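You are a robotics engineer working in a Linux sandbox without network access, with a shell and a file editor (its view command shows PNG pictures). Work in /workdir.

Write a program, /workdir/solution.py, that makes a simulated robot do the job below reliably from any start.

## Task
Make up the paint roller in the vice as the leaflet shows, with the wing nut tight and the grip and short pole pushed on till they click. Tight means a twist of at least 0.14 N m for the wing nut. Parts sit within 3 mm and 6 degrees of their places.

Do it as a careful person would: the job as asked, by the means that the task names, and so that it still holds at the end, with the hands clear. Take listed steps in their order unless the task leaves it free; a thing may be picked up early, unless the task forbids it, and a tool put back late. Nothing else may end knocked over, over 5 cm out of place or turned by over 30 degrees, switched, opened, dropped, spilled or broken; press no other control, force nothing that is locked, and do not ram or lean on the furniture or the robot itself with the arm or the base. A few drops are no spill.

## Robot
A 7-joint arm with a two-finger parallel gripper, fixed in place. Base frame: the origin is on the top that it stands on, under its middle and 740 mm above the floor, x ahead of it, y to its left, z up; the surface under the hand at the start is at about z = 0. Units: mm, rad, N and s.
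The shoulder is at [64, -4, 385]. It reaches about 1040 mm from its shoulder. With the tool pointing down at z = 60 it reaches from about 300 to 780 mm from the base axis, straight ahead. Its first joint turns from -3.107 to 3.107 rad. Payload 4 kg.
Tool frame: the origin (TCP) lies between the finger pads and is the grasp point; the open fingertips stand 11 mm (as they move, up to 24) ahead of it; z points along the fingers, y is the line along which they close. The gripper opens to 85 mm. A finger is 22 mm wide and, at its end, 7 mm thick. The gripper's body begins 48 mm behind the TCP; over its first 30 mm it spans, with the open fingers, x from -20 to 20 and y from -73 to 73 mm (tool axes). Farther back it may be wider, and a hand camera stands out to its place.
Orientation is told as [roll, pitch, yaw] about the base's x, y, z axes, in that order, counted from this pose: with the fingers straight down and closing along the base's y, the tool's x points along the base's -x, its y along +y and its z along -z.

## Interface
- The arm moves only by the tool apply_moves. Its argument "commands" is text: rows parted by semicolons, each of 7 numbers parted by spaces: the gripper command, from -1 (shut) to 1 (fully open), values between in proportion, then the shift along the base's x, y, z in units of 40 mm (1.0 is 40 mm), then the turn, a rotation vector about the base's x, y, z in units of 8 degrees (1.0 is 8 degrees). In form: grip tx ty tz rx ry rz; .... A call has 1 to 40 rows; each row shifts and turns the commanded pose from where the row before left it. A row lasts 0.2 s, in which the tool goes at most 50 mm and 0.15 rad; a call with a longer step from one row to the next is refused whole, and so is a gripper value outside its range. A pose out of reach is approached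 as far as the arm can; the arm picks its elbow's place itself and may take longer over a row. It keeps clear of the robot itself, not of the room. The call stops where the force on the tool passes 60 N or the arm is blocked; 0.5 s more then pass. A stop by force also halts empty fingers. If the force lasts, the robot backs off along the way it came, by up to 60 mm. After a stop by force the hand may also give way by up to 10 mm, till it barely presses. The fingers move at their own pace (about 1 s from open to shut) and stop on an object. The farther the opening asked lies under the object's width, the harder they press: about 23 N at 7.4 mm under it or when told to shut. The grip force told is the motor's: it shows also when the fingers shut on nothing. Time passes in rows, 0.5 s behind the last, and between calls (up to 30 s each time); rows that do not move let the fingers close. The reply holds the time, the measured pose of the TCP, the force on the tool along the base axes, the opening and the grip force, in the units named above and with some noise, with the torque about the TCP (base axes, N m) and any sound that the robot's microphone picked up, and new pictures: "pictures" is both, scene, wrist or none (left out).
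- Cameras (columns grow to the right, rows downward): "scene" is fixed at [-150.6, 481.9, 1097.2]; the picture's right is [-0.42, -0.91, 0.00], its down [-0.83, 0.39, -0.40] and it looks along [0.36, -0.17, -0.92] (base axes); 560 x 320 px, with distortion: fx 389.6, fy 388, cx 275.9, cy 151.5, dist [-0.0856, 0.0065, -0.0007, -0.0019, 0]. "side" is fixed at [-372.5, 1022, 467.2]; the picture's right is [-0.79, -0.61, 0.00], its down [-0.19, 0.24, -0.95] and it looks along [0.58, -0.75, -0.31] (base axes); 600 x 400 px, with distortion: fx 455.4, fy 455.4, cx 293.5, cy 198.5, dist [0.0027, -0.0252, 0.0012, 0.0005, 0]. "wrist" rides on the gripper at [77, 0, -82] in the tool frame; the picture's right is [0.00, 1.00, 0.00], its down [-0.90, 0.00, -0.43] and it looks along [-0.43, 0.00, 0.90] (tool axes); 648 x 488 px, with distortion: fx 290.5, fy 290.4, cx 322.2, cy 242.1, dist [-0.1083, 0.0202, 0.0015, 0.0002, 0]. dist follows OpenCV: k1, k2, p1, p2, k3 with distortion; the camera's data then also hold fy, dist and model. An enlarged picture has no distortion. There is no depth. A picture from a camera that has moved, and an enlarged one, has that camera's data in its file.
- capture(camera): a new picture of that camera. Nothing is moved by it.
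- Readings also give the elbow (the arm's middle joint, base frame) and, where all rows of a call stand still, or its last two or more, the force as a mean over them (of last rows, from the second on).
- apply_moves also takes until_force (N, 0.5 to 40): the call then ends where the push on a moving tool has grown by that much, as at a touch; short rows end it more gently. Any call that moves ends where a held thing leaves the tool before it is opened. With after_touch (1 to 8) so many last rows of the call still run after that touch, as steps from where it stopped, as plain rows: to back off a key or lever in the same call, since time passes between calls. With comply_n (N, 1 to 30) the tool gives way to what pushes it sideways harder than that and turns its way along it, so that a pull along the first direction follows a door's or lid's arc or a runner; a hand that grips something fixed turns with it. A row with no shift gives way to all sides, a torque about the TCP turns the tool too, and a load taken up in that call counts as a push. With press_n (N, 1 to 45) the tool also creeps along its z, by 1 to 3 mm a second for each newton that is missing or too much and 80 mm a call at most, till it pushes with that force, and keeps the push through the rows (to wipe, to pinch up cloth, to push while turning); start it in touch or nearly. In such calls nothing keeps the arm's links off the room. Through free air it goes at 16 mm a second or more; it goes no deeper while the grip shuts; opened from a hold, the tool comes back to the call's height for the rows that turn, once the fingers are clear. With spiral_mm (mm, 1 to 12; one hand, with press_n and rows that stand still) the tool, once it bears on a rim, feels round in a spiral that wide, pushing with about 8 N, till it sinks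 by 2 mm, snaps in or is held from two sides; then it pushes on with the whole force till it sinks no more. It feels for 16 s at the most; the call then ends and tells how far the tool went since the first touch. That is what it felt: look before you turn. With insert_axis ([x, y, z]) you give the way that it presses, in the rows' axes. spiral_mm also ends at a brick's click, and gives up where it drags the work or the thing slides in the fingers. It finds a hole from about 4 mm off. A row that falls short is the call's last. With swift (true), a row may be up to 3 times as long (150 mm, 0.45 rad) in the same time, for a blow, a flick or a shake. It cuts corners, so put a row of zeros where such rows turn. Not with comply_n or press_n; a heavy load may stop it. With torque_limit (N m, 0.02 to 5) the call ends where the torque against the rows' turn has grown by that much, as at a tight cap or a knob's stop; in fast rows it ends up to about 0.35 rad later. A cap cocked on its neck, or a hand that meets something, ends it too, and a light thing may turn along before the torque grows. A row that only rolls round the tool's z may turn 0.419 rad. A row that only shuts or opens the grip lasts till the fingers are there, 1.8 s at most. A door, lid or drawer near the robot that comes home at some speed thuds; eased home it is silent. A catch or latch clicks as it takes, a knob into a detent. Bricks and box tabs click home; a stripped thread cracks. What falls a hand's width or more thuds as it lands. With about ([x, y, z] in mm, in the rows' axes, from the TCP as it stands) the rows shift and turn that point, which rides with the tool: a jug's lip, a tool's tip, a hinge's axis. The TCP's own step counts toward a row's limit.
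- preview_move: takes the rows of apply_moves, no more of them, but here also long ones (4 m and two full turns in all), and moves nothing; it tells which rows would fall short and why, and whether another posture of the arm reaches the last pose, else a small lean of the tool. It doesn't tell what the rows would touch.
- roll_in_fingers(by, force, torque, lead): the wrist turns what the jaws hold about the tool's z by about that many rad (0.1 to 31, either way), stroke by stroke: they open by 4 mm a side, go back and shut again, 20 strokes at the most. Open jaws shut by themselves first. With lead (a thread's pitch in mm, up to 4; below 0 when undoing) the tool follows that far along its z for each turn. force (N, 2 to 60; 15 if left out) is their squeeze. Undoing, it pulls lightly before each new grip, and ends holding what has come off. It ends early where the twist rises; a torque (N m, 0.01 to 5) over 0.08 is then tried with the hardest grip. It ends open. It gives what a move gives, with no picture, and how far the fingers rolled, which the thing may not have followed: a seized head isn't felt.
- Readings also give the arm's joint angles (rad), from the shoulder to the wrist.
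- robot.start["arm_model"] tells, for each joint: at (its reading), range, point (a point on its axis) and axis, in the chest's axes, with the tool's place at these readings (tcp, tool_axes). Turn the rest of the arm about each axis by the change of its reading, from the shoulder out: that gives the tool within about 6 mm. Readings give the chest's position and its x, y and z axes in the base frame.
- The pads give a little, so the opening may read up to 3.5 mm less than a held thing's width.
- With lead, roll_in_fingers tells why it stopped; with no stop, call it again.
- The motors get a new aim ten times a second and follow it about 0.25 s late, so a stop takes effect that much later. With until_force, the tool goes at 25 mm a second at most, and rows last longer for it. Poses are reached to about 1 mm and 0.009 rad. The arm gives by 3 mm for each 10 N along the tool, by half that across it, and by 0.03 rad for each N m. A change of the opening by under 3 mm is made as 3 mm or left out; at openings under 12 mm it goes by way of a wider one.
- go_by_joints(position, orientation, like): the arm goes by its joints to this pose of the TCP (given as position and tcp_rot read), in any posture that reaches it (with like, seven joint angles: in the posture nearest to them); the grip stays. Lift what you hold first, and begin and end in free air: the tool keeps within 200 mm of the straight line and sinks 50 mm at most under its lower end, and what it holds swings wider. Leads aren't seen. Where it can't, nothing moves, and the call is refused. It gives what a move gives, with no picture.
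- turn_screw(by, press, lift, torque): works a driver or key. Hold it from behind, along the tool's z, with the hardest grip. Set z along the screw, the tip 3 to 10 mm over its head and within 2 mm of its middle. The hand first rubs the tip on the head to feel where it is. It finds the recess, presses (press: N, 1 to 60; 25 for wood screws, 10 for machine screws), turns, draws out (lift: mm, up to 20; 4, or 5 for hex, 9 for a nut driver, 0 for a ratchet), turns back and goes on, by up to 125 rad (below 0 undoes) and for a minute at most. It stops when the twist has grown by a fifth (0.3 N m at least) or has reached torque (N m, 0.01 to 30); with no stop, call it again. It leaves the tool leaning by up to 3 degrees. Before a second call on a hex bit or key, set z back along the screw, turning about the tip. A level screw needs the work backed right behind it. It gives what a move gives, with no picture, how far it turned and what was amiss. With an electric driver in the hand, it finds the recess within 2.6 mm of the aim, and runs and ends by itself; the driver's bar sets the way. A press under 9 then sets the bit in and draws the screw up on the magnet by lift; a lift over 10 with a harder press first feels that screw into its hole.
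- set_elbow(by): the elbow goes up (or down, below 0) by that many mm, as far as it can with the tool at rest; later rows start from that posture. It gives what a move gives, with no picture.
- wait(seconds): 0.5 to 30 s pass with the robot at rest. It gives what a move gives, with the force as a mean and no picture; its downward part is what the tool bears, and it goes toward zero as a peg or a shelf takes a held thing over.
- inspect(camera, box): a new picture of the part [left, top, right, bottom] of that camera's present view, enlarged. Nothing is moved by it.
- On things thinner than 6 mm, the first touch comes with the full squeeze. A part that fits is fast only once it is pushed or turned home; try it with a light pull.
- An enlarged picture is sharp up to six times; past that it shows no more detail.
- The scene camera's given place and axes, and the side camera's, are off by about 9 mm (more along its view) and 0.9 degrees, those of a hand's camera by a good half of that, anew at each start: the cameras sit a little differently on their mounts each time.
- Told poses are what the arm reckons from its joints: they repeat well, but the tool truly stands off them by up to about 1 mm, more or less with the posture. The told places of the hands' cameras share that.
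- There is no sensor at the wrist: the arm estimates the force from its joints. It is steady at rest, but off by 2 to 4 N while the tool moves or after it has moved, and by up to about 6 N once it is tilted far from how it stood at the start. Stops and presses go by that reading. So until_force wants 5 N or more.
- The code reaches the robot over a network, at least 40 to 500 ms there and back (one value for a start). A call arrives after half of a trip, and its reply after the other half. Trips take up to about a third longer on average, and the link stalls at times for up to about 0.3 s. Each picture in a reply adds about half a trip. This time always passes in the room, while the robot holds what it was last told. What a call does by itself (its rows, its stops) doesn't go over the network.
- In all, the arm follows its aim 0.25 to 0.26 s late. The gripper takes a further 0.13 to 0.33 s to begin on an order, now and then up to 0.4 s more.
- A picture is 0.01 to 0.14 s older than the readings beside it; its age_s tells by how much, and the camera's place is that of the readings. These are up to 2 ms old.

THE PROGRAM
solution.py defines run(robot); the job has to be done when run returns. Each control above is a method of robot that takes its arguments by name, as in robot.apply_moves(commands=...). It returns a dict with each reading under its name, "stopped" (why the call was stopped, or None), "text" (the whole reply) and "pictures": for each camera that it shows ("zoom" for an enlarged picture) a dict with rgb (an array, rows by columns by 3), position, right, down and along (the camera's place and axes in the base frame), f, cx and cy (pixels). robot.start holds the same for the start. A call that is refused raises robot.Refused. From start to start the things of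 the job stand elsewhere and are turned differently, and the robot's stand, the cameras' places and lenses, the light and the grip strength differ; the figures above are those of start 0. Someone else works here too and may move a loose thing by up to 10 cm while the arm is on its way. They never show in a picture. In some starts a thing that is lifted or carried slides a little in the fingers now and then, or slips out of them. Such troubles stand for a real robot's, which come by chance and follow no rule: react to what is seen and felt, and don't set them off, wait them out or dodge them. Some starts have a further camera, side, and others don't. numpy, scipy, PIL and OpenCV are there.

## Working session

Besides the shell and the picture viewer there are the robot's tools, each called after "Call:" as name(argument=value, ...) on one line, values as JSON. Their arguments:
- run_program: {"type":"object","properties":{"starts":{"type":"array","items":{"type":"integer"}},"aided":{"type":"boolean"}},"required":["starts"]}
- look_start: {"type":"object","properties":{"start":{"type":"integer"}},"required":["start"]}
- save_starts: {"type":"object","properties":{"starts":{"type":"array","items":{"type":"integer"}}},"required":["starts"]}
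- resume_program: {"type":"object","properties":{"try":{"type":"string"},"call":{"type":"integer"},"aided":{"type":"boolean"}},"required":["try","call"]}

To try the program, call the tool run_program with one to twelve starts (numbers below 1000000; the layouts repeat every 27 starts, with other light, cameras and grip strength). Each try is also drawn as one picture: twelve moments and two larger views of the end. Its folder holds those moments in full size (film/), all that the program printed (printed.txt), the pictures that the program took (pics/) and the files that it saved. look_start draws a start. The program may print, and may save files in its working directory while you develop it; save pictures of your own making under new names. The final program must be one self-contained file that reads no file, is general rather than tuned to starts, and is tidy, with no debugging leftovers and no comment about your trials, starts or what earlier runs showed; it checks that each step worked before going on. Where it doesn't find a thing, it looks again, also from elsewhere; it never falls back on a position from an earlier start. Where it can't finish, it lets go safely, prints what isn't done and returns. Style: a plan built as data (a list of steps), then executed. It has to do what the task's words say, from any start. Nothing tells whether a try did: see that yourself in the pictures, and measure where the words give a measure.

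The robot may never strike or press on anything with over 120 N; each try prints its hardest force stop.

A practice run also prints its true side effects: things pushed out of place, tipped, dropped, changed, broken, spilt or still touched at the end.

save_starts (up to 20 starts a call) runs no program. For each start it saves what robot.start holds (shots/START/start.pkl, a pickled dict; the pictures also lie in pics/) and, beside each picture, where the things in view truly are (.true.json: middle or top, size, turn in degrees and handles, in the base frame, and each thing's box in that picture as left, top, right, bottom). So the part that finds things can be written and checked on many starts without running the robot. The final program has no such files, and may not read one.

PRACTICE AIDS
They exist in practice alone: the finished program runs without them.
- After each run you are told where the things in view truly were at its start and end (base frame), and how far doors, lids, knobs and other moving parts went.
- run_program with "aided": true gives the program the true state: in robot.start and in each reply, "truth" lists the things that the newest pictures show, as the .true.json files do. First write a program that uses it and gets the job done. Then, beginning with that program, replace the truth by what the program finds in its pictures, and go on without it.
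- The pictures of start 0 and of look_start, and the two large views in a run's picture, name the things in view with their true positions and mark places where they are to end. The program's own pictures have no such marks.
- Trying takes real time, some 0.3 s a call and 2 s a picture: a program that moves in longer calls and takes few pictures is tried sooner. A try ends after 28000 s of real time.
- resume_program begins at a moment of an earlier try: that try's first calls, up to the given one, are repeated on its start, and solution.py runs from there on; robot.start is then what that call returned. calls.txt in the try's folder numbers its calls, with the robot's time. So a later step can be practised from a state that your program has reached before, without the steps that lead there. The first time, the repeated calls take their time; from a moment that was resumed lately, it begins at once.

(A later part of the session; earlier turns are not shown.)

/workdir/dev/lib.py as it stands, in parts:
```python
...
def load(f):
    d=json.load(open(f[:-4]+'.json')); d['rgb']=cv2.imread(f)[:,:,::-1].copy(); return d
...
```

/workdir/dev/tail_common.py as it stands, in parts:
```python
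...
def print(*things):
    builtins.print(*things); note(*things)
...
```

```bash
cd /workdir; python3 - <<'E'
import pickle,glob,numpy as np
for n in sorted(int(p.split('/')[1]) for p in glob.glob('shots/*/start.pkl')):
    s=pickle.load(open(f'shots/{n}/start.pkl','rb'))
    ks=[k for k in s if 'joint' in k]
    print(n, n%27, s['position'], s['tcp_rot'], s[ks[0]], s.get('elbow'))
E
```

```text
0 0 [357.9, 284.8, 482.6] [0.0, 0.0, 0.002] [0.803, 0.234, 0.058, 1.344, -0.012, 1.566, 2.396] [131.7, 66.0, 793.9]
1 1 [393.0, 237.3, 430.9] [-0.002, 0.002, 0.002] [0.305, 0.267, -0.415, 1.491, 0.108, 1.408, 2.419] [166.0, 26.9, 791.0]
2 2 [265.7, 360.5, 410.6] [0.0, 0.0, 0.0] [1.007, 0.264, -0.056, 1.536, 0.016, 1.342, 2.079] [123.2, 88.9, 790.9]
3 3 [487.3, 240.2, 405.8] [-0.002, 0.0, 0.001] [0.253, 0.48, -0.429, 1.278, 0.195, 1.428, 2.475] [247.0, 41.9, 759.1]
4 4 [445.8, -310.9, 390.3] [-0.002, -0.002, 0.0] [-0.461, 0.468, 0.36, 1.319, -0.162, 1.381, -2.327] [229.1, -90.0, 758.9]
5 5 [416.2, 184.6, 390.6] [0.0, 0.0, 0.002] [-0.017, 0.309, -0.658, 1.613, 0.194, 1.288, 2.47] [184.1, -9.1, 786.9]
6 6 [426.5, 227.4, 443.7] [0.0, 0.0, 0.0] [0.281, 0.312, -0.386, 1.388, 0.117, 1.464, 2.48] [183.9, 30.1, 785.9]
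7 7 [512.6, 178.4, 442.9] [0.0, 0.0, -0.001] [-0.017, 0.51, -0.705, 1.18, 0.323, 1.56, 2.515] [261.9, -11.0, 754.0]
8 8 [160.0, 431.0, 385.5] [0.0, 0.0, 0.0] [1.271, 0.344, -0.096, 1.508, 0.033, 1.292, 1.77] [107.0, 133.2, 781.0]
9 9 [451.3, -6.0, 421.0] [0.0, -0.001, 0.0] [2.161, -0.705, 1.438, 1.613, 0.698, 1.623, 2.424] [218.0, -216.2, 710.0]
10 10 [447.2, 106.6, 424.2] [-0.002, 0.0, 0.0] [-0.497, 0.426, -1.141, 1.518, 0.391, 1.447, 2.484] [204.1, -88.0, 770.0]
11 11 [25.0, 440.5, 403.9] [-0.002, 0.0, 0.004] [1.628, 0.328, -0.026, 1.466, 0.009, 1.349, 1.491] [58.0, 135.9, 782.9]
12 12 [146.6, 436.0, 427.5] [0.0, 0.0, 0.0] [1.412, 0.321, 0.059, 1.398, -0.019, 1.421, 1.787] [86.0, 130.8, 784.0]
13 13 [449.9, 94.4, 477.9] [0.0, 0.0, 0.002] [-0.552, 0.442, -1.255, 1.365, 0.419, 1.625, 2.494] [203.0, -99.8, 768.2]
17 17 [-21.4, 375.5, 428.3] [0.0, 0.0, 0.0] [1.74, 0.182, -0.049, 1.583, 0.009, 1.375, 1.351] [52.0, 76.1, 799.0]
44 17 [247.3, 345.3, 376.8] [0.0, 0.0, 0.0] [1.031, 0.236, -0.049, 1.686, 0.012, 1.22, 2.059] [115.0, 81.1, 794.1]
71 17 [420.6, 248.9, 412.8] [0.0, 0.0, 0.0] [0.318, 0.346, -0.405, 1.447, 0.136, 1.377, 2.414] [195.1, 38.0, 781.9]
98 17 [71.8, 369.5, 451.6] [0.002, 0.0, 0.003] [1.52, 0.138, -0.016, 1.562, 0.002, 1.44, 1.607] [68.0, 56.9, 802.2]
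125 17 [-81.3, 367.1, 402.1] [0.0, 0.0, 0.002] [1.457, 0.274, -0.621, 1.607, 0.162, 1.312, 1.038] [78.9, 109.0, 790.9]
152 17 [100.8, 448.7, 392.1] [0.0, 0.0, 0.0] [1.44, 0.356, -0.054, 1.466, 0.019, 1.321, 1.646] [84.9, 144.0, 779.0]
179 17 [96.2, 363.7, 440.9] [0.0, 0.0, 0.002] [1.452, 0.133, -0.017, 1.602, 0.002, 1.407, 1.672] [71.9, 55.0, 801.9]
206 17 [292.5, 355.0, 375.7] [0.0, 0.0, 0.0] [0.949, 0.307, -0.052, 1.592, 0.016, 1.244, 2.136] [138.0, 99.8, 785.9]
```

```bash
cd /workdir; cat src/f_arm.py; cat src/b_kin.py
```

```text
# ---------------------------------------------------------------- the arm

ROOMY = 25.0
OVER_LOOSE_THINGS = 165.0
MAST_BEARING = 2.1      # the first joint cannot swing past the mast on the robot's stand
JOINT_WEIGHTS = vec(1.5, 1.5, 1, 1, 0.7, 0.7, 0.4)
COLUMN = Body((rod((60, 0, 0), (60, 0, 440), 58),), frame=np.eye(4))
STAND = Body((box((-112, 112), (-132, 222), (0, 102)), rod((-60, 175, 0), (-50, 180, 860), 50),
              box((-115, 55), (110, 260), (800, 950))), frame=np.eye(4))


def gaps(points, radii, bodies):
    """For each set of balls (n x m x 3, with m radii): the least gap to the bodies, ROOMY at most."""
    least = np.full(len(points), ROOMY)
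    for group in (radii < 12, radii >= 12):
        if group.any():
            chosen = points[:, group]
            for body in bodies:
                distance = body.distance(chosen.reshape(-1, 3), ROOMY + radii[group].max())
                least = np.minimum(least, (distance.reshape(chosen.shape[:2]) - radii[group]).min(1))
    return least


def lowest(frames, balls):
    """The height of the lowest of the balls, which ride on each of these frames."""
    return (out_of(frames, balls[:, :3])[..., 2] - balls[:, 3]).min(1)


def skin(body):
    """Points all over a body, as balls without size."""
    eyes = out_of(body.frame, [5000 * heading(angle) for angle in around(3)])
    coarse = replace(body, step=9.0)
    return np.insert(np.unique(np.concatenate([coarse.edges(eye)[0] for eye in eyes]).round(1), axis=0), 3, 0, 1)


@dataclass(frozen=True, eq=False)
class Route:
    """A way (frames of the tool, with straight moves between them) and the posture to begin it in."""
    cost: float
    way: np.ndarray
    posture: np.ndarray


class Arm:
    """Moves the arm, clear of the bodies in `things` (name: body); `barred` holds postures it has found no way to."""

    def __init__(self, robot, things):
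        self.robot, self.things, self.kinematics = robot, things, Kinematics(robot.start)
        self.reply, self.opening, self.load, self.heard = robot.start, 85.0, None, ""
        self.aim, self.chance, self.barred = self.measured, np.random.default_rng(0), []

    @property
    def measured(self):
        return frame_at(self.reply["position"], Rotation.from_euler("xyz", self.reply["tcp_rot"]).as_matrix() @ TOOL_DOWN)

    @property
    def joints(self):
        return np.array(self.reply["joint angles"], float)

    @property
    def width(self):
        return float(self.reply["grip_width"])

    @property
    def force(self):
        return np.array(self.reply.get("mean force", self.reply["contact_force"]), float)

    def bodies(self, skip=()):
        return [COLUMN, STAND] + [body for name, body in self.things.items() if name not in skip]

    def balls(self):
        """The hand as it is now, with what it holds, in the tool's frame."""
        return np.r_[hand_balls(self.width), skin(self.load)] if self.load else hand_balls(self.width)

    def hand_gap(self, frames, balls, skip=()):
        """The gap left round balls that ride on the tool, at each frame; below 0 where they hit the top."""
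        above = lowest(frames, balls)
        return np.where(above < -0.2, above, gaps(out_of(frames, balls[:, :3]), balls[:, 3], self.bodies(skip)))

    def link_gap(self, q):
        """The gap left round the links, for each posture."""
        points, _, tool = self.kinematics.chain(q)
        shoulder, elbow, wrist = points[:, 1], points[:, 3], points[:, 5]
        upper = np.linspace(shoulder, elbow, 9, axis=1)[:, 2:]
        lower = np.concatenate([np.linspace(elbow, wrist, 7, axis=1),
                                np.linspace(wrist, tool[:, :3, 3], 7, axis=1)[:, 1:4]], 1)
        hand = out_of(tool, [(0, 0, -10), (30, 0, -80)])
        folded = length(hand[:, :, None] - upper[:, None]).min((1, 2)) - 135
        return np.min([gaps(upper, np.full(7, 64.0), self.bodies()[1:]), folded, lower[..., 2].min(1) - 60,
                       gaps(lower, np.r_[np.full(7, 58.0), 52, 50, 48], self.bodies())], 0)

    def posture_for(self, way):
        """The best posture in which to begin a way of straight moves, and its cost; None if there is none."""
        swivel = np.tile([0, 0.3, -0.3, 0.6, -0.6, 0.9, -0.9, 1.25, -1.25], 2)
        first, good = self.kinematics.solve(way[0], swivel, np.repeat([1, -1], 9))
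        good &= (self.kinematics.room(first) > 0.08) & (first[:, 0] < MAST_BEARING)
        for barred in self.barred:
            good &= np.abs(first - barred)[:, :5].max(1) > 0.4
        if not good.any():
            return None
        track, cost, good = [first[good]], np.abs(swivel[good]), good[good]
        for start, end in zip(way, way[1:]):
            for frame in between(start, end, 35, 0.2):
                q, reached = self.kinematics.follow(track[-1], frame)
                good &= reached & (np.abs(q - track[-1]).max(1) < 0.45)
                track.append(q)
        track = np.array(track)
        room = self.kinematics.room(track).min(0)
        gap = self.link_gap(track.reshape(-1, 7)).reshape(len(track), -1).min(0)
        good &= (room > 0.08) & (gap > 0) & (track[..., 3].min(0) > 0.3)
        cost += (0.25 * length((track[0] - self.joints) * JOINT_WEIGHTS) + 4 * np.maximum(0.3 - room, 0)
                 + 1 - gap / ROOMY)
        best = np.argmin(np.where(good, cost, np.inf))
        return (track[0, best], cost[best]) if good[best] else None

    def choose(self, options, slack=1.0):
        """Of options (cost, way), the cheapest route that the arm can follow, or None."""
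        best = None
        for cost, way in sorted(options, key=lambda option: option[0]):
            if best and cost + slack >= best.cost:
                break
            found = self.posture_for(way)
            if found and (not best or cost + found[1] < best.cost):
                best = Route(cost + found[1], np.array(way), found[0])
        return best

    def path_to(self, goal, height):
        """Postures from here to the goal with free straight joint moves between them, or None.

        Away from its ends the path keeps the hand above this height."""
        kinematics, balls, ends = self.kinematics, self.balls(), np.array([self.joints, goal])
        end_tools = kinematics.chain(ends)[2]
        hand_gaps, link_gaps = self.hand_gap(end_tools, balls), self.link_gap(ends)

        def free(q):
            tool = kinematics.chain(q)[2]
            apart = tool[:, None, :3, 3] - end_tools[:, :3, 3]
            for_hand = np.minimum((hand_gaps - 3 + 0.15 * length(apart)).min(1), 18)
            for_links = np.minimum((link_gaps - 5 + 30 * length((q[:, None] - ends)[..., :4])).min(1), 8)
            floor = np.minimum((lowest(end_tools, balls) - 5 + 0.8 * length(apart[..., :2])).min(1), height)
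            return (self.hand_gap(tool, balls) > for_hand) & (self.link_gap(q) > for_links) & (lowest(tool, balls) > floor)

        raised = [kinematics.follow(ends, shifted(end_tools, rise * UP - back * end_tools[:, :3, 2]), 8)[0]
                  for rise, back in itertools.product((0, 60, 150, 280), (0, 60, 140))][1:]
        upright = [np.linspace(*ends, 5) * vec(1, 0, 1, 0, 1, 1, 1) + vec(0, lean, 0, bend, 0, 0, 0)
                   for lean, bend in itertools.product((0.05, 0.4), (0.7, 1.3))]
        middles = ends[0] + self.chance.random((120, 1)) * (ends[1] - ends[0])
        middles += self.chance.normal(size=(120, 7)) * self.chance.random((120, 1)) * 0.7 - vec(0, 0.3, 0, 0.2, 0, 0, 0)
        swung = [ends + angle * joint for angle in (0.25, -0.25, 0.6, -0.6) for joint in np.eye(7)[:3]]
        nodes = np.concatenate(raised + upright + swung + [middles])
        nodes = np.r_[ends, nodes[(kinematics.room(nodes) > 0.06) & free(nodes)]]
        places, checked = kinematics.chain(nodes)[2][:, :3, 3], set()
        spans = length((nodes[:, None] - nodes) * JOINT_WEIGHTS)
        costs = 0.5 * spans + length(places[:, None] - places) / 200 + 0.15
        for _ in range(600):
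            total, before = dijkstra(costs, indices=1, return_predecessors=True)
            if not np.isfinite(total[0]):
                break
            path = [0]
            while path[-1] != 1:
                path.append(before[path[-1]])
            for a, b in set(zip(path, path[1:])) - checked:
                if not free(np.linspace(nodes[a], nodes[b], int(6 + spans[a, b] / 0.035))[1:-1]).all():
                    costs[a, b] = costs[b, a] = np.inf
                    break
                checked.add((a, b))
            else:
                return nodes[path]
        return None

    def travel(self, route):
        """Go through free air to the beginning of a route."""
        for height in (OVER_LOOSE_THINGS, 18, 18):
            path = self.path_to(route.posture, height)
            if path is not None:
                break
        else:
            self.barred.append(route.posture)
            raise Failed("there is no free way for the arm")
        for start, end in zip(path, path[1:]):
            for q in np.linspace(start, end, 2 + int(np.abs((end - start) * JOINT_WEIGHTS).max() / 0.7))[1:]:
                self.hop(q, route.way[0] if np.allclose(q, route.posture) else None)

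    def hop(self, q, frame=None, splits=3):
        """Go by the joints to a posture near by; in shorter hops if the robot refuses."""
        frame = self.kinematics.chain(q[None])[2][0] if frame is None else frame
        angles = Rotation.from_matrix(frame[:3, :3] @ TOOL_DOWN).as_euler("xyz")
        try:
            self.aim = frame
            self.call("go_by_joints", position=frame[:3, 3].tolist(), orientation=angles.tolist(), like=q.tolist())
        except Failed:
            note("hop refused", self.joints, q, self.measured[:3, 3], frame[:3, 3])
            if not splits:
                raise
            self.hop((self.joints + q) / 2, None, splits - 1)
            self.hop(q, frame, splits - 1)
        self.expect_arrival()

    def call(self, control, **arguments):
        try:
            self.reply = getattr(self.robot, control)(**arguments)
        except self.robot.Refused as refusal:
            self.aim = self.measured
            raise Failed(f"the robot refused a move: {refusal}") from None
        self.heard += str(self.reply.get("heard", ""))
        if self.ended_early:
            self.aim = self.measured

    @property
    def ended_early(self):
        return bool(self.reply["stopped"]) or "out of reach" in self.reply["text"]

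    def expect_arrival(self):
        if self.ended_early:
            raise Failed(f"a move ended early: {self.reply['stopped'] or 'out of reach'}")

    def rows(self, frames, rest=1, **options):
        """Lead the tool through these frames, one a row, and rest; tells whether nothing stopped it."""
        grip, rows = self.opening / 42.5 - 1, []
        for frame in [*frames, *[frames[-1] if len(frames) else self.aim] * rest]:
            shift, twist = frame[:3, 3] - self.aim[:3, 3], turn_between(self.aim[:3, :3], frame[:3, :3])
            rows.append(" ".join(f"{value:.5f}" for value in (grip, *shift / 40, *np.degrees(twist) / 8)))
            self.aim = frame
        for first in range(0, len(rows), 40):
            self.call("apply_moves", commands="; ".join(rows[first:first + 40]), **options)
            if self.ended_early:
                return False
        return True

    def move(self, frame, step=15.0):
        """Go straight to a frame."""
        self.rows(between(self.aim, frame, step, 0.1))
        self.expect_arrival()

    def steer(self, frame):
        """Go straight to a frame near by, and make up for what the arm misses it by."""
        self.move(frame, 6.0)
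        for _ in range(2):
            measured = self.measured
            miss, twist = frame[:3, 3] - measured[:3, 3], turn_between(measured[:3, :3], frame[:3, :3])
            if 0.35 < length(miss) + 50 * length(twist) < 3:
                self.move(frame_at(self.aim[:3, 3] + 0.7 * miss, turn(0.7 * twist) @ self.aim[:3, :3]))

    def feel(self, frame, force, step):
        """Go straight toward a frame till the push grows by this force; tells whether it got there."""
        return self.rows(between(self.aim, frame, step, 0.05), 2, until_force=force)

    def relax(self):
        """Stop pushing on whatever is in touch."""
        self.rows([self.measured])

    def set_opening(self, opening):
        self.opening = float(np.clip(opening, 0, 85))
        self.rows([])
        self.rows([], 2)


# ---------------------------------------------------------------- kinematics

class Kinematics:
    """The arm's chain, from robot.start. All methods work on stacks of postures."""

    def __init__(self, start):
        model = start["arm_model"]
        self.zero = np.array(model["at"], float)
        self.limit = np.array(model["range"], float)
        chest = np.array(start["chest position"], float)
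        self.points = np.array(model["point"], float) + chest
        self.axes = unit(np.array(model["axis"], float))
        self.tool = frame_at(model["tcp"] + chest, Rotation.from_matrix(np.transpose(model["tool_axes"])).as_matrix())
        self.points, self.axes, self.tool = (a[0] for a in self.chain(np.zeros((1, 7))))
        self.zero = np.zeros(7)
        self.shoulder = vec(*self.points[0, :2], self.points[1, 2])
        self.upper, self.fore, self.hand = np.diff(np.r_[self.points[[1, 3, 5], 2], self.tool[2, 3]])

    def chain(self, q):
        """Points on the joints' axes, those axes, and the tool's frame."""
        rot, shift = np.tile(np.eye(3), (len(q), 1, 1)), np.zeros((len(q), 3))
        points, axes = [], []
        for point, axis, angle in zip(self.points, self.axes, (q - self.zero).T):
            points.append(rot @ point + shift)
            axes.append(rot @ axis)
            rot = rot @ turn(angle[:, None] * axis)
            shift = points[-1] - rot @ point
        return np.stack(points, 1), np.stack(axes, 1), frame_at(shift, rot) @ self.tool

    def follow(self, q, frame, rounds=3):
        """The postures nearest to q with the tool at this frame, and whether they get there."""
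        for left in range(rounds, -1, -1):
            points, axes, tool = self.chain(q)
            tcp = tool[:, :3, 3]
            error = np.c_[(frame[..., :3, 3] - tcp) / 1000, turn_between(tool[:, :3, :3], frame[..., :3, :3])]
            if left:
                jac = np.concatenate([np.cross(axes, tcp[:, None] - points) / 1000, axes], -1)
                square = jac.transpose(0, 2, 1) @ jac + 1e-5 * np.eye(6)
                q = q + np.clip((jac @ np.linalg.solve(square, error[..., None]))[..., 0], -0.5, 0.5)
        return q, np.abs(error).max(-1) < 0.002

    def solve(self, frame, swivel, flip):
        """Postures with the elbow swung by swivel from upright; flip (1 or -1) is the wrist's bend."""
        reach = frame[:3, 3] - self.hand * frame[:3, 2] - self.shoulder
        line, span = unit(reach), length(reach)
        along = (span ** 2 + self.upper ** 2 - self.fore ** 2) / (2 * span)
        out = turn(np.outer(swivel, line)) @ unit(UP - line * line[2])
        upper = unit(line * along + out * np.sqrt(max(self.upper ** 2 - along ** 2, 1.0)))
        q = np.zeros((len(swivel), 7))
        q[:, 0], q[:, 1] = bearing(upper.T), np.arccos(upper[:, 2])
        rot = turn(q[:, :1] * UP) @ turn(q[:, 1:2] * Y)
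        for joint, link, sign in ((2, unit(reach - self.upper * upper), 1), (4, frame[None, :3, 2], flip)):
            local = (link[:, None] @ rot)[:, 0].T
            q[:, joint], q[:, joint + 1] = -bearing(sign * local), sign * np.arccos(np.clip(local[2], -1, 1))
            rot = rot @ turn(-q[:, joint, None] * UP) @ turn(q[:, joint + 1, None] * Y)
        rest = rot.transpose(0, 2, 1) @ frame[:3, :3] @ self.tool[:3, :3].T
        q[:, 6] = -bearing(rest[:, :, 0].T)
        return self.follow(q, frame)

    def room(self, q):
        """How far each posture is from the nearest end of a joint's range."""
        return np.minimum(q - self.limit[:, 0], self.limit[:, 1] - q).min(-1)
```

```bash
cd /workdir; ls -d */ | head -30; d=$(ls -d tries/*040* runs/*040* 2>/dev/null | head -20); echo $d; find . -path '*040*' -name calls.txt | head -20
```

```text
dev/
pics/
runs/
shots/
src/
start0/
runs/040_start14 runs/040_start15 runs/040_start16 runs/040_start17 runs/040_start18 runs/040_start19 runs/040_start20 runs/040_start21 runs/040_start22 runs/040_start23 runs/040_start24 runs/040_start25
./runs/040_start22/calls.txt
./runs/040_start16/calls.txt
./runs/040_start17/calls.txt
./runs/040_start14/calls.txt
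./runs/040_start18/calls.txt
./runs/040_start23/calls.txt
./runs/040_start19/calls.txt
./runs/040_start24/calls.txt
./runs/040_start20/calls.txt
./runs/040_start15/calls.txt
./runs/040_start21/calls.txt
./runs/040_start25/calls.txt
```

```bash
cd /workdir; cat src/z_plan.py; cat src/h_eyes.py; ls shots/17 shots/17/pics
```

```text
# ---------------------------------------------------------------- the plan

@dataclass(frozen=True)
class Step:
    words: str
    do: callable
    attempts: int = 12


PLAN = [
    Step("find the vice", lambda job: job.scene.find_vice(), 3),
    Step("find the parts", lambda job: job.scene.survey(job.attempt), 3),
    Step("measure the roller's wire", lambda job: job.scene.measure_wire(job.attempt), 3),
    Step("put the spacer on the axle", lambda job: job.mount(SPACER)),
    Step("put the lower hub on the axle", lambda job: job.mount(LOWER_HUB)),
    Step("put the sleeve on the lower hub", lambda job: job.mount(SLEEVE)),
    Step("put the upper hub in the sleeve", lambda job: job.mount(UPPER_HUB)),
    Step("put the wing nut on the axle", lambda job: job.mount(NUT)),
    Step("tighten the wing nut", Job.tighten),
    Step("push the grip on till it clicks", lambda job: job.mount(GRIP)),
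    Step("push the pole in till it clicks", lambda job: job.mount(POLE)),
]
LAST_STEP = Step("let go and take the hand clear", Job.withdraw, 3)


def carry_out(step, job):
    """Try a step till it has worked; tells whether it has."""
    job.arm.barred.clear()
    for job.attempt in range(step.attempts):
        try:
            job.recover()
            step.do(job)
            return True
        except (Failed, ValueError, LookupError, cv2.error) as trouble:
            note(traceback.format_exc() if not isinstance(trouble, Failed) else "")
            print(f"Trouble, trying to {step.words}: {trouble}.")
    return False


def run(robot):
    job = Job(robot)
    left = list(itertools.dropwhile(lambda step: carry_out(step, job), PLAN))
    if not carry_out(LAST_STEP, job):
        left.append(LAST_STEP)
    print("Not done: " + "; ".join(step.words for step in left) + "." if left else "The roller is made up.")


# ---------------------------------------------------------------- looking with the hand's camera

SIGHT = turn(0.14 * Y)
PAD = [(-10.75, -27), (10.75, -27), (10.75, 6.75), (7.5, 10), (-7.5, 10), (-10.75, 6.75)]
OPEN_PADS = Body(tuple(Slab(PAD, *sorted((side * inner, side * outer)), frame_at(axes=LEVEL))
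                       for side in (1, -1) for inner, outer in ((42.5, 43.87), (43.87, 49.24))), 1.5)
PADS_SEEM_OFF = vec(0, -0.72, -0.77)       # along the camera's axes


class Eyes:
    """Takes the hand's camera to where it sees a place, and takes pictures."""

    def __init__(self, arm):
        self.arm, self.mount = arm, np.zeros(6)
        self.first = arm.robot.start["pictures"]["wrist"]
        self.places = [inverse(arm.measured) @ View(self.first).told]

    @property
    def camera(self):
        """The camera's told place in the tool's frame."""
        mean = np.mean(self.places, 0)
        return frame_at(mean[:3, 3], Rotation.from_matrix(mean[:3, :3]).as_matrix())

    def tool_at(self, view):
        return view.told @ inverse(self.camera)

    def view(self, picture):
        balls = hand_balls(self.arm.width)
        balls = balls[balls[:, 2] > -80]
        view = View(picture, self.mount, np.c_[out_of(self.arm.measured, balls[:, :3]), balls[:, 3] + 1])
        self.places.append(inverse(self.arm.measured) @ view.told)
        return view

    def picture(self):
        return self.view(self.arm.robot.capture(camera="wrist")["pictures"]["wrist"])

    def pretend(self, rgb):
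        """A view of these pixels from where the camera is now."""
        right, down, along, position = (self.arm.measured @ self.camera)[:3].T
        return View(dict(self.first, rgb=rgb, position=position, right=right, down=down, along=along), self.mount)

    def zoom(self, points, margin=6.0):
        """An enlarged picture of these points and the margin round them."""
        view = self.pretend(self.first["rgb"])
        size = vec(*view.rgb.shape[1::-1])
        pixels = np.clip(view.project(points), 0, size)
        low, high = pixels.min(0), pixels.max(0)
        border = margin * view.lens[0, 0] / length(points - view.eye).min()
        half = size / 2 * np.clip(((high - low + 2 * border) / size).max(), 1 / 6, 1)
        middle = np.clip((low + high) / 2, half, size - half)
        corners = np.r_[middle - half, middle + half].round().astype(int).tolist()
        return self.view(self.arm.robot.inspect(camera="wrist", box=corners)["pictures"]["zoom"])

    def calibrate(self, views, middle):
        """Find how the camera sits: from the marks in the top for what is far, from the open pads for what is near."""
        self.mount = calibrate(views, middle, [STAND, COLUMN])
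        view, tool = self.pretend(np.mean([view.rgb for view in views], 0)), self.arm.measured
        pads, score = fit(OPEN_PADS.at(tool), [view], (3, 3, 3, 0, 0, 0), (4, 2, 1, 0.7))
        if score > 0.5:
            near, far = into(view.frame, tool[:3, 3])[2], np.mean([length(other.eye - middle) for other in views])
            miss = (pads.frame - tool)[:3, 3] @ view.frame[:3, :3] - PADS_SEEM_OFF
            miss[:2] *= far / (far - near)
            self.mount += np.r_[-miss, np.cross(UP, miss) / far]
        for view in views:
            view.remount(self.mount)

    def face(self, target, distance, tilt, side, azimuth=None, wanted=None, skip=()):
        """Look at the target from about this distance, tilt off the vertical and side; azimuth: the tool's own turn.

        wanted: points that no body but those in skip should hide."""
        arm, camera, options = self.arm, self.camera[:3, 3], []
        azimuths = around(8) + side if azimuth is None else azimuth + vec(0, 0.3, -0.3, 0.8, -0.8, np.pi)
        for farther, steeper, aside in itertools.product((0, 60, 140), (0, -0.25, 0.25), around(8)):
            toward = -UP * np.cos(tilt + steeper) - heading(side + aside) * np.sin(tilt + steeper)
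            eye = target - toward * (distance + farther)
            cost = farther / 80 + 4 * abs(steeper) + 3 * abs(wrap(aside)) * np.sin(tilt)
            if wanted is not None:
                cost += 10 * hidden(eye, wanted, arm.bodies((*skip, "unknown", "clutter")), 0.13).mean()
            for angle in azimuths:
                axes = axes_from(toward, heading(angle)) @ SIGHT
                turned = 1 + axes[2, 2] if azimuth is None else 2 * abs(wrap(angle - azimuth))
                options.append((cost + turned, [frame_at(eye - axes @ camera, axes)]))
        options.sort(key=lambda option: option[0])
        for first in range(0, len(options), 48):
            batch = options[first:first + 48]
            room = arm.hand_gap(np.array([way[0] for _, way in batch]), arm.balls())
            found = arm.choose([option for option, gap in zip(batch, room) if gap > 20], 0.6)
            if found:
                arm.travel(found)
                return arm.rows([], 2)
        raise Failed("there is no place to look from")
shots/17:
pics
start.pkl

shots/17/pics:
000_scene.json
000_scene.png
000_scene.true.json
000_side.json
000_side.png
000_side.true.json
000_wrist.json
000_wrist.png
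000_wrist.true.json
```

```bash
cd /workdir; head -8 runs/040_start17/calls.txt | cut -c1-420; wc -l runs/040_start17/calls.txt; cat runs/040_start17/printed.txt | cut -c1-300; cat src/i_scene.py
```

```text
1 2.8 s apply_moves
2 3.8 s apply_moves
3 5.3 s apply_moves
4 6.4 s apply_moves
5 7.9 s apply_moves
6 8.9 s apply_moves
6 runs/040_start17/calls.txt
Trouble, trying to find the vice: the robot refused a move: it found no way there; nothing moved.
Trouble, trying to find the vice: the robot refused a move: it found no way there; nothing moved.
Trouble, trying to find the vice: the robot refused a move: it found no way there; nothing moved.
Trouble, trying to let go and take the hand clear: the robot refused a move: it found no way there; nothing moved.
Trouble, trying to let go and take the hand clear: the robot refused a move: it found no way there; nothing moved.
Trouble, trying to let go and take the hand clear: the robot refused a move: it found no way there; nothing moved.
Not done: find the vice; find the parts; measure the roller's wire; put the spacer on the axle; put the lower hub on the axle; put the sleeve on the lower hub; put the upper hub in the sleeve; put the wing nut on the axle; tighten the wing nut; push the grip on till it clicks; push the pole in till 


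# ---------------------------------------------------------------- finding things

LIKELY, SURE = 0.36, 0.5       # shares of a part's edges that pictures must show


def unknown(height):
    """What may stand anywhere on the top, as long as it has not been seen."""
    return Body((box((-1500, 1500), (-1500, 1500), (0, height)),), frame=np.eye(4))


def blue_spots(views):
    """Places within reach where the views show the blue of the vice, the bluest first."""
    votes, spots = np.zeros((100, 100), np.float32), []
    for view in views:
        red, green = view.tones[..., 1], view.tones[..., 2]
        pixels = np.argwhere((red < -0.1) & (red < 0.7 * green) & (green < 0))[:, ::-1]
        if len(pixels):
            points = view.on_level(pixels, 15)
            points = points[(length(points) < 850) & (STAND.distance(points, 60) > 60)]
            areas = (length(points - view.eye) / view.lens[0, 0]) ** 2
            votes += np.histogram2d(*points.T[:2], 100, [(-1000, 1000)] * 2, weights=areas)[0]
    for _ in range(3):
        cell = np.unravel_index(cv2.GaussianBlur(votes, (0, 0), 2).argmax(), votes.shape)
        near = np.argwhere(votes > 0)
        near = near[length(near - cell) < 4.5]
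        if votes[tuple(near.T)].sum() > 800:
            spots.append(vec(*(np.average(near, 0, votes[tuple(near.T)]) * 20 - 990), 15))
        votes[tuple(near.T)] = 0
    return spots


def best_of(fits):
    return max(fits, key=lambda fitted: fitted[1])


def tilted(body, tilt):
    """A body tilted about its top, and standing as low as before."""
    points = skin(body)[:, :3]
    top = vec(*body.middle[:2], points[:, 2].max())
    move = frame_at(top, turn(tilt)) @ frame_at(-top)
    return body.at(shifted(move @ body.frame, (points[:, 2].min() - out_of(move, points)[:, 2].min()) * UP))


class Scene:
    """Knows where things are; `things` (name: body) is what the arm keeps clear of."""

    def __init__(self, robot):
        self.things = {"unknown": unknown(270)}
        self.arm = Arm(robot, self.things)
        self.eyes = Eyes(self.arm)
        self.bench, self.usual, self.mounted = None, None, []

    def named(self, *names):
        return [self.things[name] for name in names if name in self.things]

    def others(self, *skip):
        """The bodies that may hide something."""
        return self.arm.bodies((*skip, "unknown", "clutter", "room"))

    def set_bench(self, bench):
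        self.bench = bench = shifted(bench, -bench[2, 3] * UP)
        self.things.update(vice=VICE.at(bench), wire=WIRE.at(bench), room=ROOM.at(bench))

    def find_vice(self):
        places = blue_spots([View(picture) for picture in self.arm.robot.start["pictures"].values()])
        places += [450 * heading(bearing(self.arm.measured[:3, 3]) + angle) for angle in (0, 0.6, -0.6)]
        for place in places:
            self.eyes.face(place, 450, 0.1, bearing(-place))
            for spot in blue_spots([self.eyes.picture()]):
                view = self.eyes.zoom(spot[None], 170)
                benches = spun(frame_at(spot * (1, 1, 0)), around(24)) @ frame_at((0, 40, 0))
                body, score = best_of(fit(VICE_AND_WIRE.at(bench), [view], (15, 15, 8, 0, 0, 0.2), (14, 10, 7, 5, 3, 2, 1.5))
                                      for bench in benches)
                note("vice", spot, body.frame[:3, 3], score)
                if score > 0.2:
                    return self.set_bench(body.frame)
        raise Failed("the vice is not to be seen")

    def look_over(self, count, turned):
        """Pictures of the whole top from above, from all sides."""
        views, yaw = [], bearing(self.bench[:, 0])
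        for number, angle in enumerate(around(count) + turned):
            target = out_of(self.bench, vec(20, 10, 0) + heading(angle) * (50, 200, 0))
            self.eyes.face(target, 480 + 50 * (number % 2), 0.25, yaw + 2 * angle, yaw + angle)
            views.append(self.eyes.picture())
        return views

    def survey(self, attempt):
        """Learn how the camera sits, and where the vice, the leaflet and the loose parts are."""
        views = self.look_over(10, 0.2 * attempt)
        self.eyes.calibrate(views, out_of(self.bench, (0, 50, 0)))
        body, score = best_of(fit(VICE_AND_WIRE.at(bench), views, (10, 10, 2, 0, 0, 0.05), (12, 8, 5, 3, 2, 1))
                              for bench in self.bench @ frame_at(ring(10, 6)))
        note("bench", body.frame[:3, 3], score, self.eyes.mount)
        if score < 0.2:
            raise Failed("the vice does not show where it was seen first")
        self.set_bench(body.frame)
        face, score = best_of(fit(LEAFLET_FACE.at(self.bench @ frame_at((145, along, 0))), views, (15, 15, 0, 0, 0, 0.04),
                                  (20, 14, 10, 6, 4, 2), tint=(0.2, 1.5, 1.5)) for along in range(-260, -70, 20))
        note("leaflet", into(self.bench, face.frame[:3, 3]), score)
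        if score < 0.15:
            raise Failed("the leaflet is not to be seen")
        self.things["leaflet"] = LEAFLET.at(face.frame)
        self.take_stock(views)

    def take_stock(self, views):
        """Find the loose parts, and what else stands about."""
        loose = [part for part in PARTS if part not in self.mounted]
        for part in loose:
            self.things.pop(part.name, None)
        self.things["unknown"] = unknown(160)
        try:
            top = Map(views, self.bench, [STAND, COLUMN, *self.named("vice", "room", "leaflet")], self.usual)
            for part in loose:
                self.find(part, top)
            self.things["clutter"] = top.clutter(self.known())
        finally:
            del self.things["unknown"]
        if not self.usual and all(part.name in self.things for part in loose):
            self.usual = top, self.known()
        names = [hub.name for hub in (LOWER_HUB, UPPER_HUB) if hub in loose]
        hubs = sorted((self.things.pop(name) for name in names if name in self.things), key=lambda hub: -hub.frame[2, 2])
        self.things.update(zip(names[-1:] if hubs and hubs[0].frame[2, 2] < 0 and len(hubs) == 1 else names, hubs))

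    def known(self, *skip):
        return [body for name, body in self.things.items() if name not in (*skip, "unknown", "clutter", "room")]

    def find(self, part, top):
        """Look closely at the likeliest places for a part, till one shows it."""
        guesses, places, best = top.guesses(part, self.known(part.name + " cradles")), [], (None, 0.0)
        while guesses and len(places) < 10:
            match, guess = guesses[0]
            near = [length((other.middle - guess.middle)[:2]) < (100 if part.mark else 22) for _, other in guesses]
            rivals = [other for (alike, other), close in zip(guesses, near) if close and alike > 0.6 * match][:32]
            guesses = [other for other, close in zip(guesses, near) if not close]
            if match > 0.25:
                score = max(fit(rival, top.views, (5, 5, 0, 0, 0, 0.1), (8, 5, 3), top.fixtures)[1] for rival in rivals[:3])
                places.append((match + score - length(guess.middle - self.bench[:3, 3]) / 2500, rivals))
        for rank, (_, rivals) in enumerate(sorted(places, key=lambda place: -place[0])[:6]):
            best = best_of([best, self.examine(part, rivals, thorough=rank == 0)])
            if best[1] > SURE:
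                break
        if best[1] > LIKELY:
            self.things[part.name] = best[0]
            if part.cradles and best[0].middle[2] > 24 and abs(best[0].frame[2, 2]) < 0.05:
                self.things.setdefault(part.name + " cradles", cradles_at(part.cradles).at(best[0].frame))

    def rated(self, views, fits):
        """The best of these fits, and how well the views show it, each by itself."""
        body = best_of(fits)[0]
        return body, np.mean([fit(body, [view], (1, 1, 0, 0, 0, 0.02), (1.5, 1), self.others())[1] for view in views])

    def examine(self, part, rivals, thorough):
        """The rival that fits best in enlarged pictures from two sides, and how well."""
        points, views = np.concatenate([skin(rival)[::4, :3] for rival in rivals[:6]]), []
        middle, axis = points.mean(0), rivals[0].frame[:3, 2]
        side = bearing(np.cross(axis, UP)) if part.cradles else bearing(-middle) + np.pi / 2
        for aside in (0, np.pi):
            try:
                self.eyes.face(middle, 330, 0.3, side + aside, wanted=points[::1 + len(points) // 30])
            except Failed:
                continue
            views.append(self.eyes.zoom(points, 14))
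            fits = [fit(rival, views, (6, 6, 0, 0, 0, 0.15), (10, 7, 4, 2.5, 1.5, 1), self.others()) for rival in rivals]
            if best_of(fits)[1] < 0.08 and not thorough:
                break
        if not views:
            return None, 0.0
        body = best_of(fits)[0]
        slides = (0, -7, 7, -14, 14) if part.cradles else (0,)
        body, score = self.rated(views, (fit(body.at(frame @ frame_at(slide * UP)), views, (4, 4, 0, 0, 0, 0.1),
                                             (6, 4, 2.5, 1.5, 1), self.others())
                                         for slide in slides for frame in part.rolls(body.frame)))
        if len(views) == 2 and score < SURE:
            body, score = best_of([(body, score), self.any_lie(part, body, views)])
        note("examine", part.name, body.middle, body.frame[:3, 2], score, sorted(round(f[1], 2) for f in fits)[::-1][:6])
        show(views, body)
        return body, score

    def any_lie(self, part, rough, views):
        """The best fit near a rough one, of a part that may lie any way, also propped up on something."""
        others, fits = self.others(), [(rough, 0.0)]
        alike = spun(frame_at(), bearing(rough.frame[:, 2]) + np.pi / 2)
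        for rest in part.rests:
            lies = [part.body.at(alike @ frame) for rolled in part.rolls(rest)
                    for frame in part.lies(rolled, 2 if part.cradles else 12)]
            for lie, aside in itertools.product(lies, ring(6, 6) + ring(13, 10)[1:] if len(lies) < 3 else [0 * X]):
                start = lie.at(shifted(lie.frame, (rough.middle - lie.middle) * (1, 1, 0) + aside))
                fits.append(fit(start, views, (6, 6, 0, 0, 0, 0.15), (8, 5, 3, 2, 1.2), others))
        fits.sort(key=lambda fitted: -fitted[1])
        resting = self.rated(views, fits)
        if resting[1] > SURE:
            return resting
        size = np.ptp(skin(rough)[:, :2], axis=0).max()
        starts = [rough] + [body for body, _ in fits[:2]]
        starts += [part.body.at(shifted(rest, rough.middle * (1, 1, 0))) for rest in part.rests if abs(rest[2, 2]) > 0.9]
        starts = [tilted(start, tilt) for start in starts for tilt in ring(min(0.3, 25 / size), 6)]
        propped = self.rated(views, (fit(start, views, (5, 5, 5, 0.2, 0.2, 0.2), (8, 6, 4, 3, 2, 1.2, 1), others)
                                     for start in starts))
        return propped if propped[1] > max(SURE, resting[1] + 0.1) else resting

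    def measure_wire(self, attempt):
        """Fix the axle and the shank in close pictures from several sides."""
        views, yaw = [], bearing(self.bench[:, 0])
        tip = out_of(self.bench, [(0, 0, AXLE_TIP - back) for back in (0, 15, 30)])
        shank = out_of(self.bench, [(0, -along, SHANK_HEIGHT) for along in (100, 125, SHANK_TIP)])
        for points, tilt, side in ((tip, 0.7, 1.0), (tip, 0.7, 3.1), (tip, 0.7, 5.2), (shank, 0.6, np.pi), (shank, 0.5, 0)):
            self.eyes.face(points.mean(0), 170, tilt, yaw + side + 0.4 * attempt, wanted=points, skip=["wire"])
            views.append(self.eyes.zoom(points, 10))
        rods, score = fit(Body((AXLE, SHANK), 1.5, self.bench), views, (2, 2, 1.5, 0.002, 0.002, 0.01), (3, 2, 1, 0.7, 0.5),
                          self.others("wire"))
        note("wire", rods.frame[:3, 3], out_of(rods.frame, (0, 0, AXLE_TIP)), out_of(rods.frame, (0, -SHANK_TIP, 148)), score)
        show(views, rods)
        if score < 0.12:
            raise Failed("the roller's wire does not show where it should be")
        self.set_bench(rods.frame)

    def confirm(self, part):
        """Look from where the hand is whether a part still lies as it was seen; gives the small move from there to here."""
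        body = self.things.pop(part.name)
        view = self.eyes.zoom(skin(body)[:, :3], 10)
        found, score = best_of(fit(body.at(frame), [view], (3, 3, 0.3, 0, 0, 0.05), (6, 4, 2.5, 1.5, 1), self.others())
                               for frame in part.rolls(body.frame))
        note("confirm", part.name, found.middle, found.middle - body.middle, found.frame[2, 0], score)
        show([view], found)
        if score < LIKELY or length(found.middle - body.middle) > 8:
            raise Failed(f"the {part.name} is no longer where it was seen")
        self.things[part.name] = found
        if length(found.middle - body.middle) > 4 or abs(found.frame[2, 0] - body.frame[2, 0]) > 0.1:
            raise Failed(f"the {part.name} lies a little differently now")
        return found.frame @ inverse(body.frame)

    def off_seat(self, part, frame):
        """How far a part at this frame is from its seat: along its rod, and aside."""
        offset = into(self.bench, frame[:3, 3]) - part.seat[:3, 3]
        return offset @ part.out, length(np.cross(offset, part.out))

    def way_off_rod(self, part, frame=None):
        """The shift that takes a part off its rod; None if it is not on it."""
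        if frame is None and part.name not in self.things:
            return None
        along, aside = self.off_seat(part, self.things[part.name].frame if frame is None else frame)
        if aside > 18 or not -10 < along < part.run:
            return None
        return self.bench[:3, :3] @ part.out * (part.run + 15 - along)

    def look_at_rod(self, part, attempt):
        """Look for a part on its rod, from another side at each attempt; gives how far it is from its seat."""
        seat, out = self.bench @ part.seat, self.bench[:3, :3] @ part.out
        offs = (-6, 0, 6, 12) if part.winged else np.arange(0, min(part.run, 45) if attempt else 22, 7)
        points, others = skin(part.body.at(seat))[:, :3], self.others(part.name)
        if part.clicks:
            tilt, side = 0.2 + 0.3 * (attempt % 2), bearing(self.bench[:, 0]) + np.pi * (1 + attempt // 2)
        else:
            tilt, side = 0.9, bearing(-seat[:3, 3]) + 1.0 - 2.0 * attempt
        self.things.setdefault(part.name, part.body.at(seat))
        self.eyes.face(points.mean(0), 160 + 0.6 * np.ptp(points, axis=0).max(), tilt, side,
                       wanted=points[::1 + len(points) // 30], skip=[part.name])
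        view = self.eyes.zoom(np.r_[points, points + out * offs[-1] * (attempt > 0)], 16)
        about = shifted(seat, part.body.at(seat).middle - seat[:3, 3])
        starts = [spun(shifted(seat, off * out), angle) for off in offs for angle in around(24)[:12 if part.winged else 1]]
        body, score = best_of(fit(part.body.at(start), [view], (1, 1, 3, 0.01, 0.01, 0.15), (5, 3, 2, 1.2, 1), others,
                                  about) for start in starts)
        if score < SURE and part is SLEEVE:
            perched = [frame_at(seat[:3, 3] + 18 * out + 5 * way, turn(0.07 * np.cross(out, way))) for way in ring(1, 8)]
            body, score = best_of(fit(part.body.at(start), [view], (3, 3, 3, 0.05, 0.05, 0), (8, 5, 3, 2, 1.2, 1), others)
                                  for start in perched)
        note("seat", part.name, into(seat, body.frame[:3, 3]), body.frame[:3, 2], score)
        show([view], body)
        if score < (LIKELY if part.clicks else SURE):
            del self.things[part.name]
            return np.inf
        self.things[part.name] = body
        return self.off_seat(part, body.frame)[0]
```

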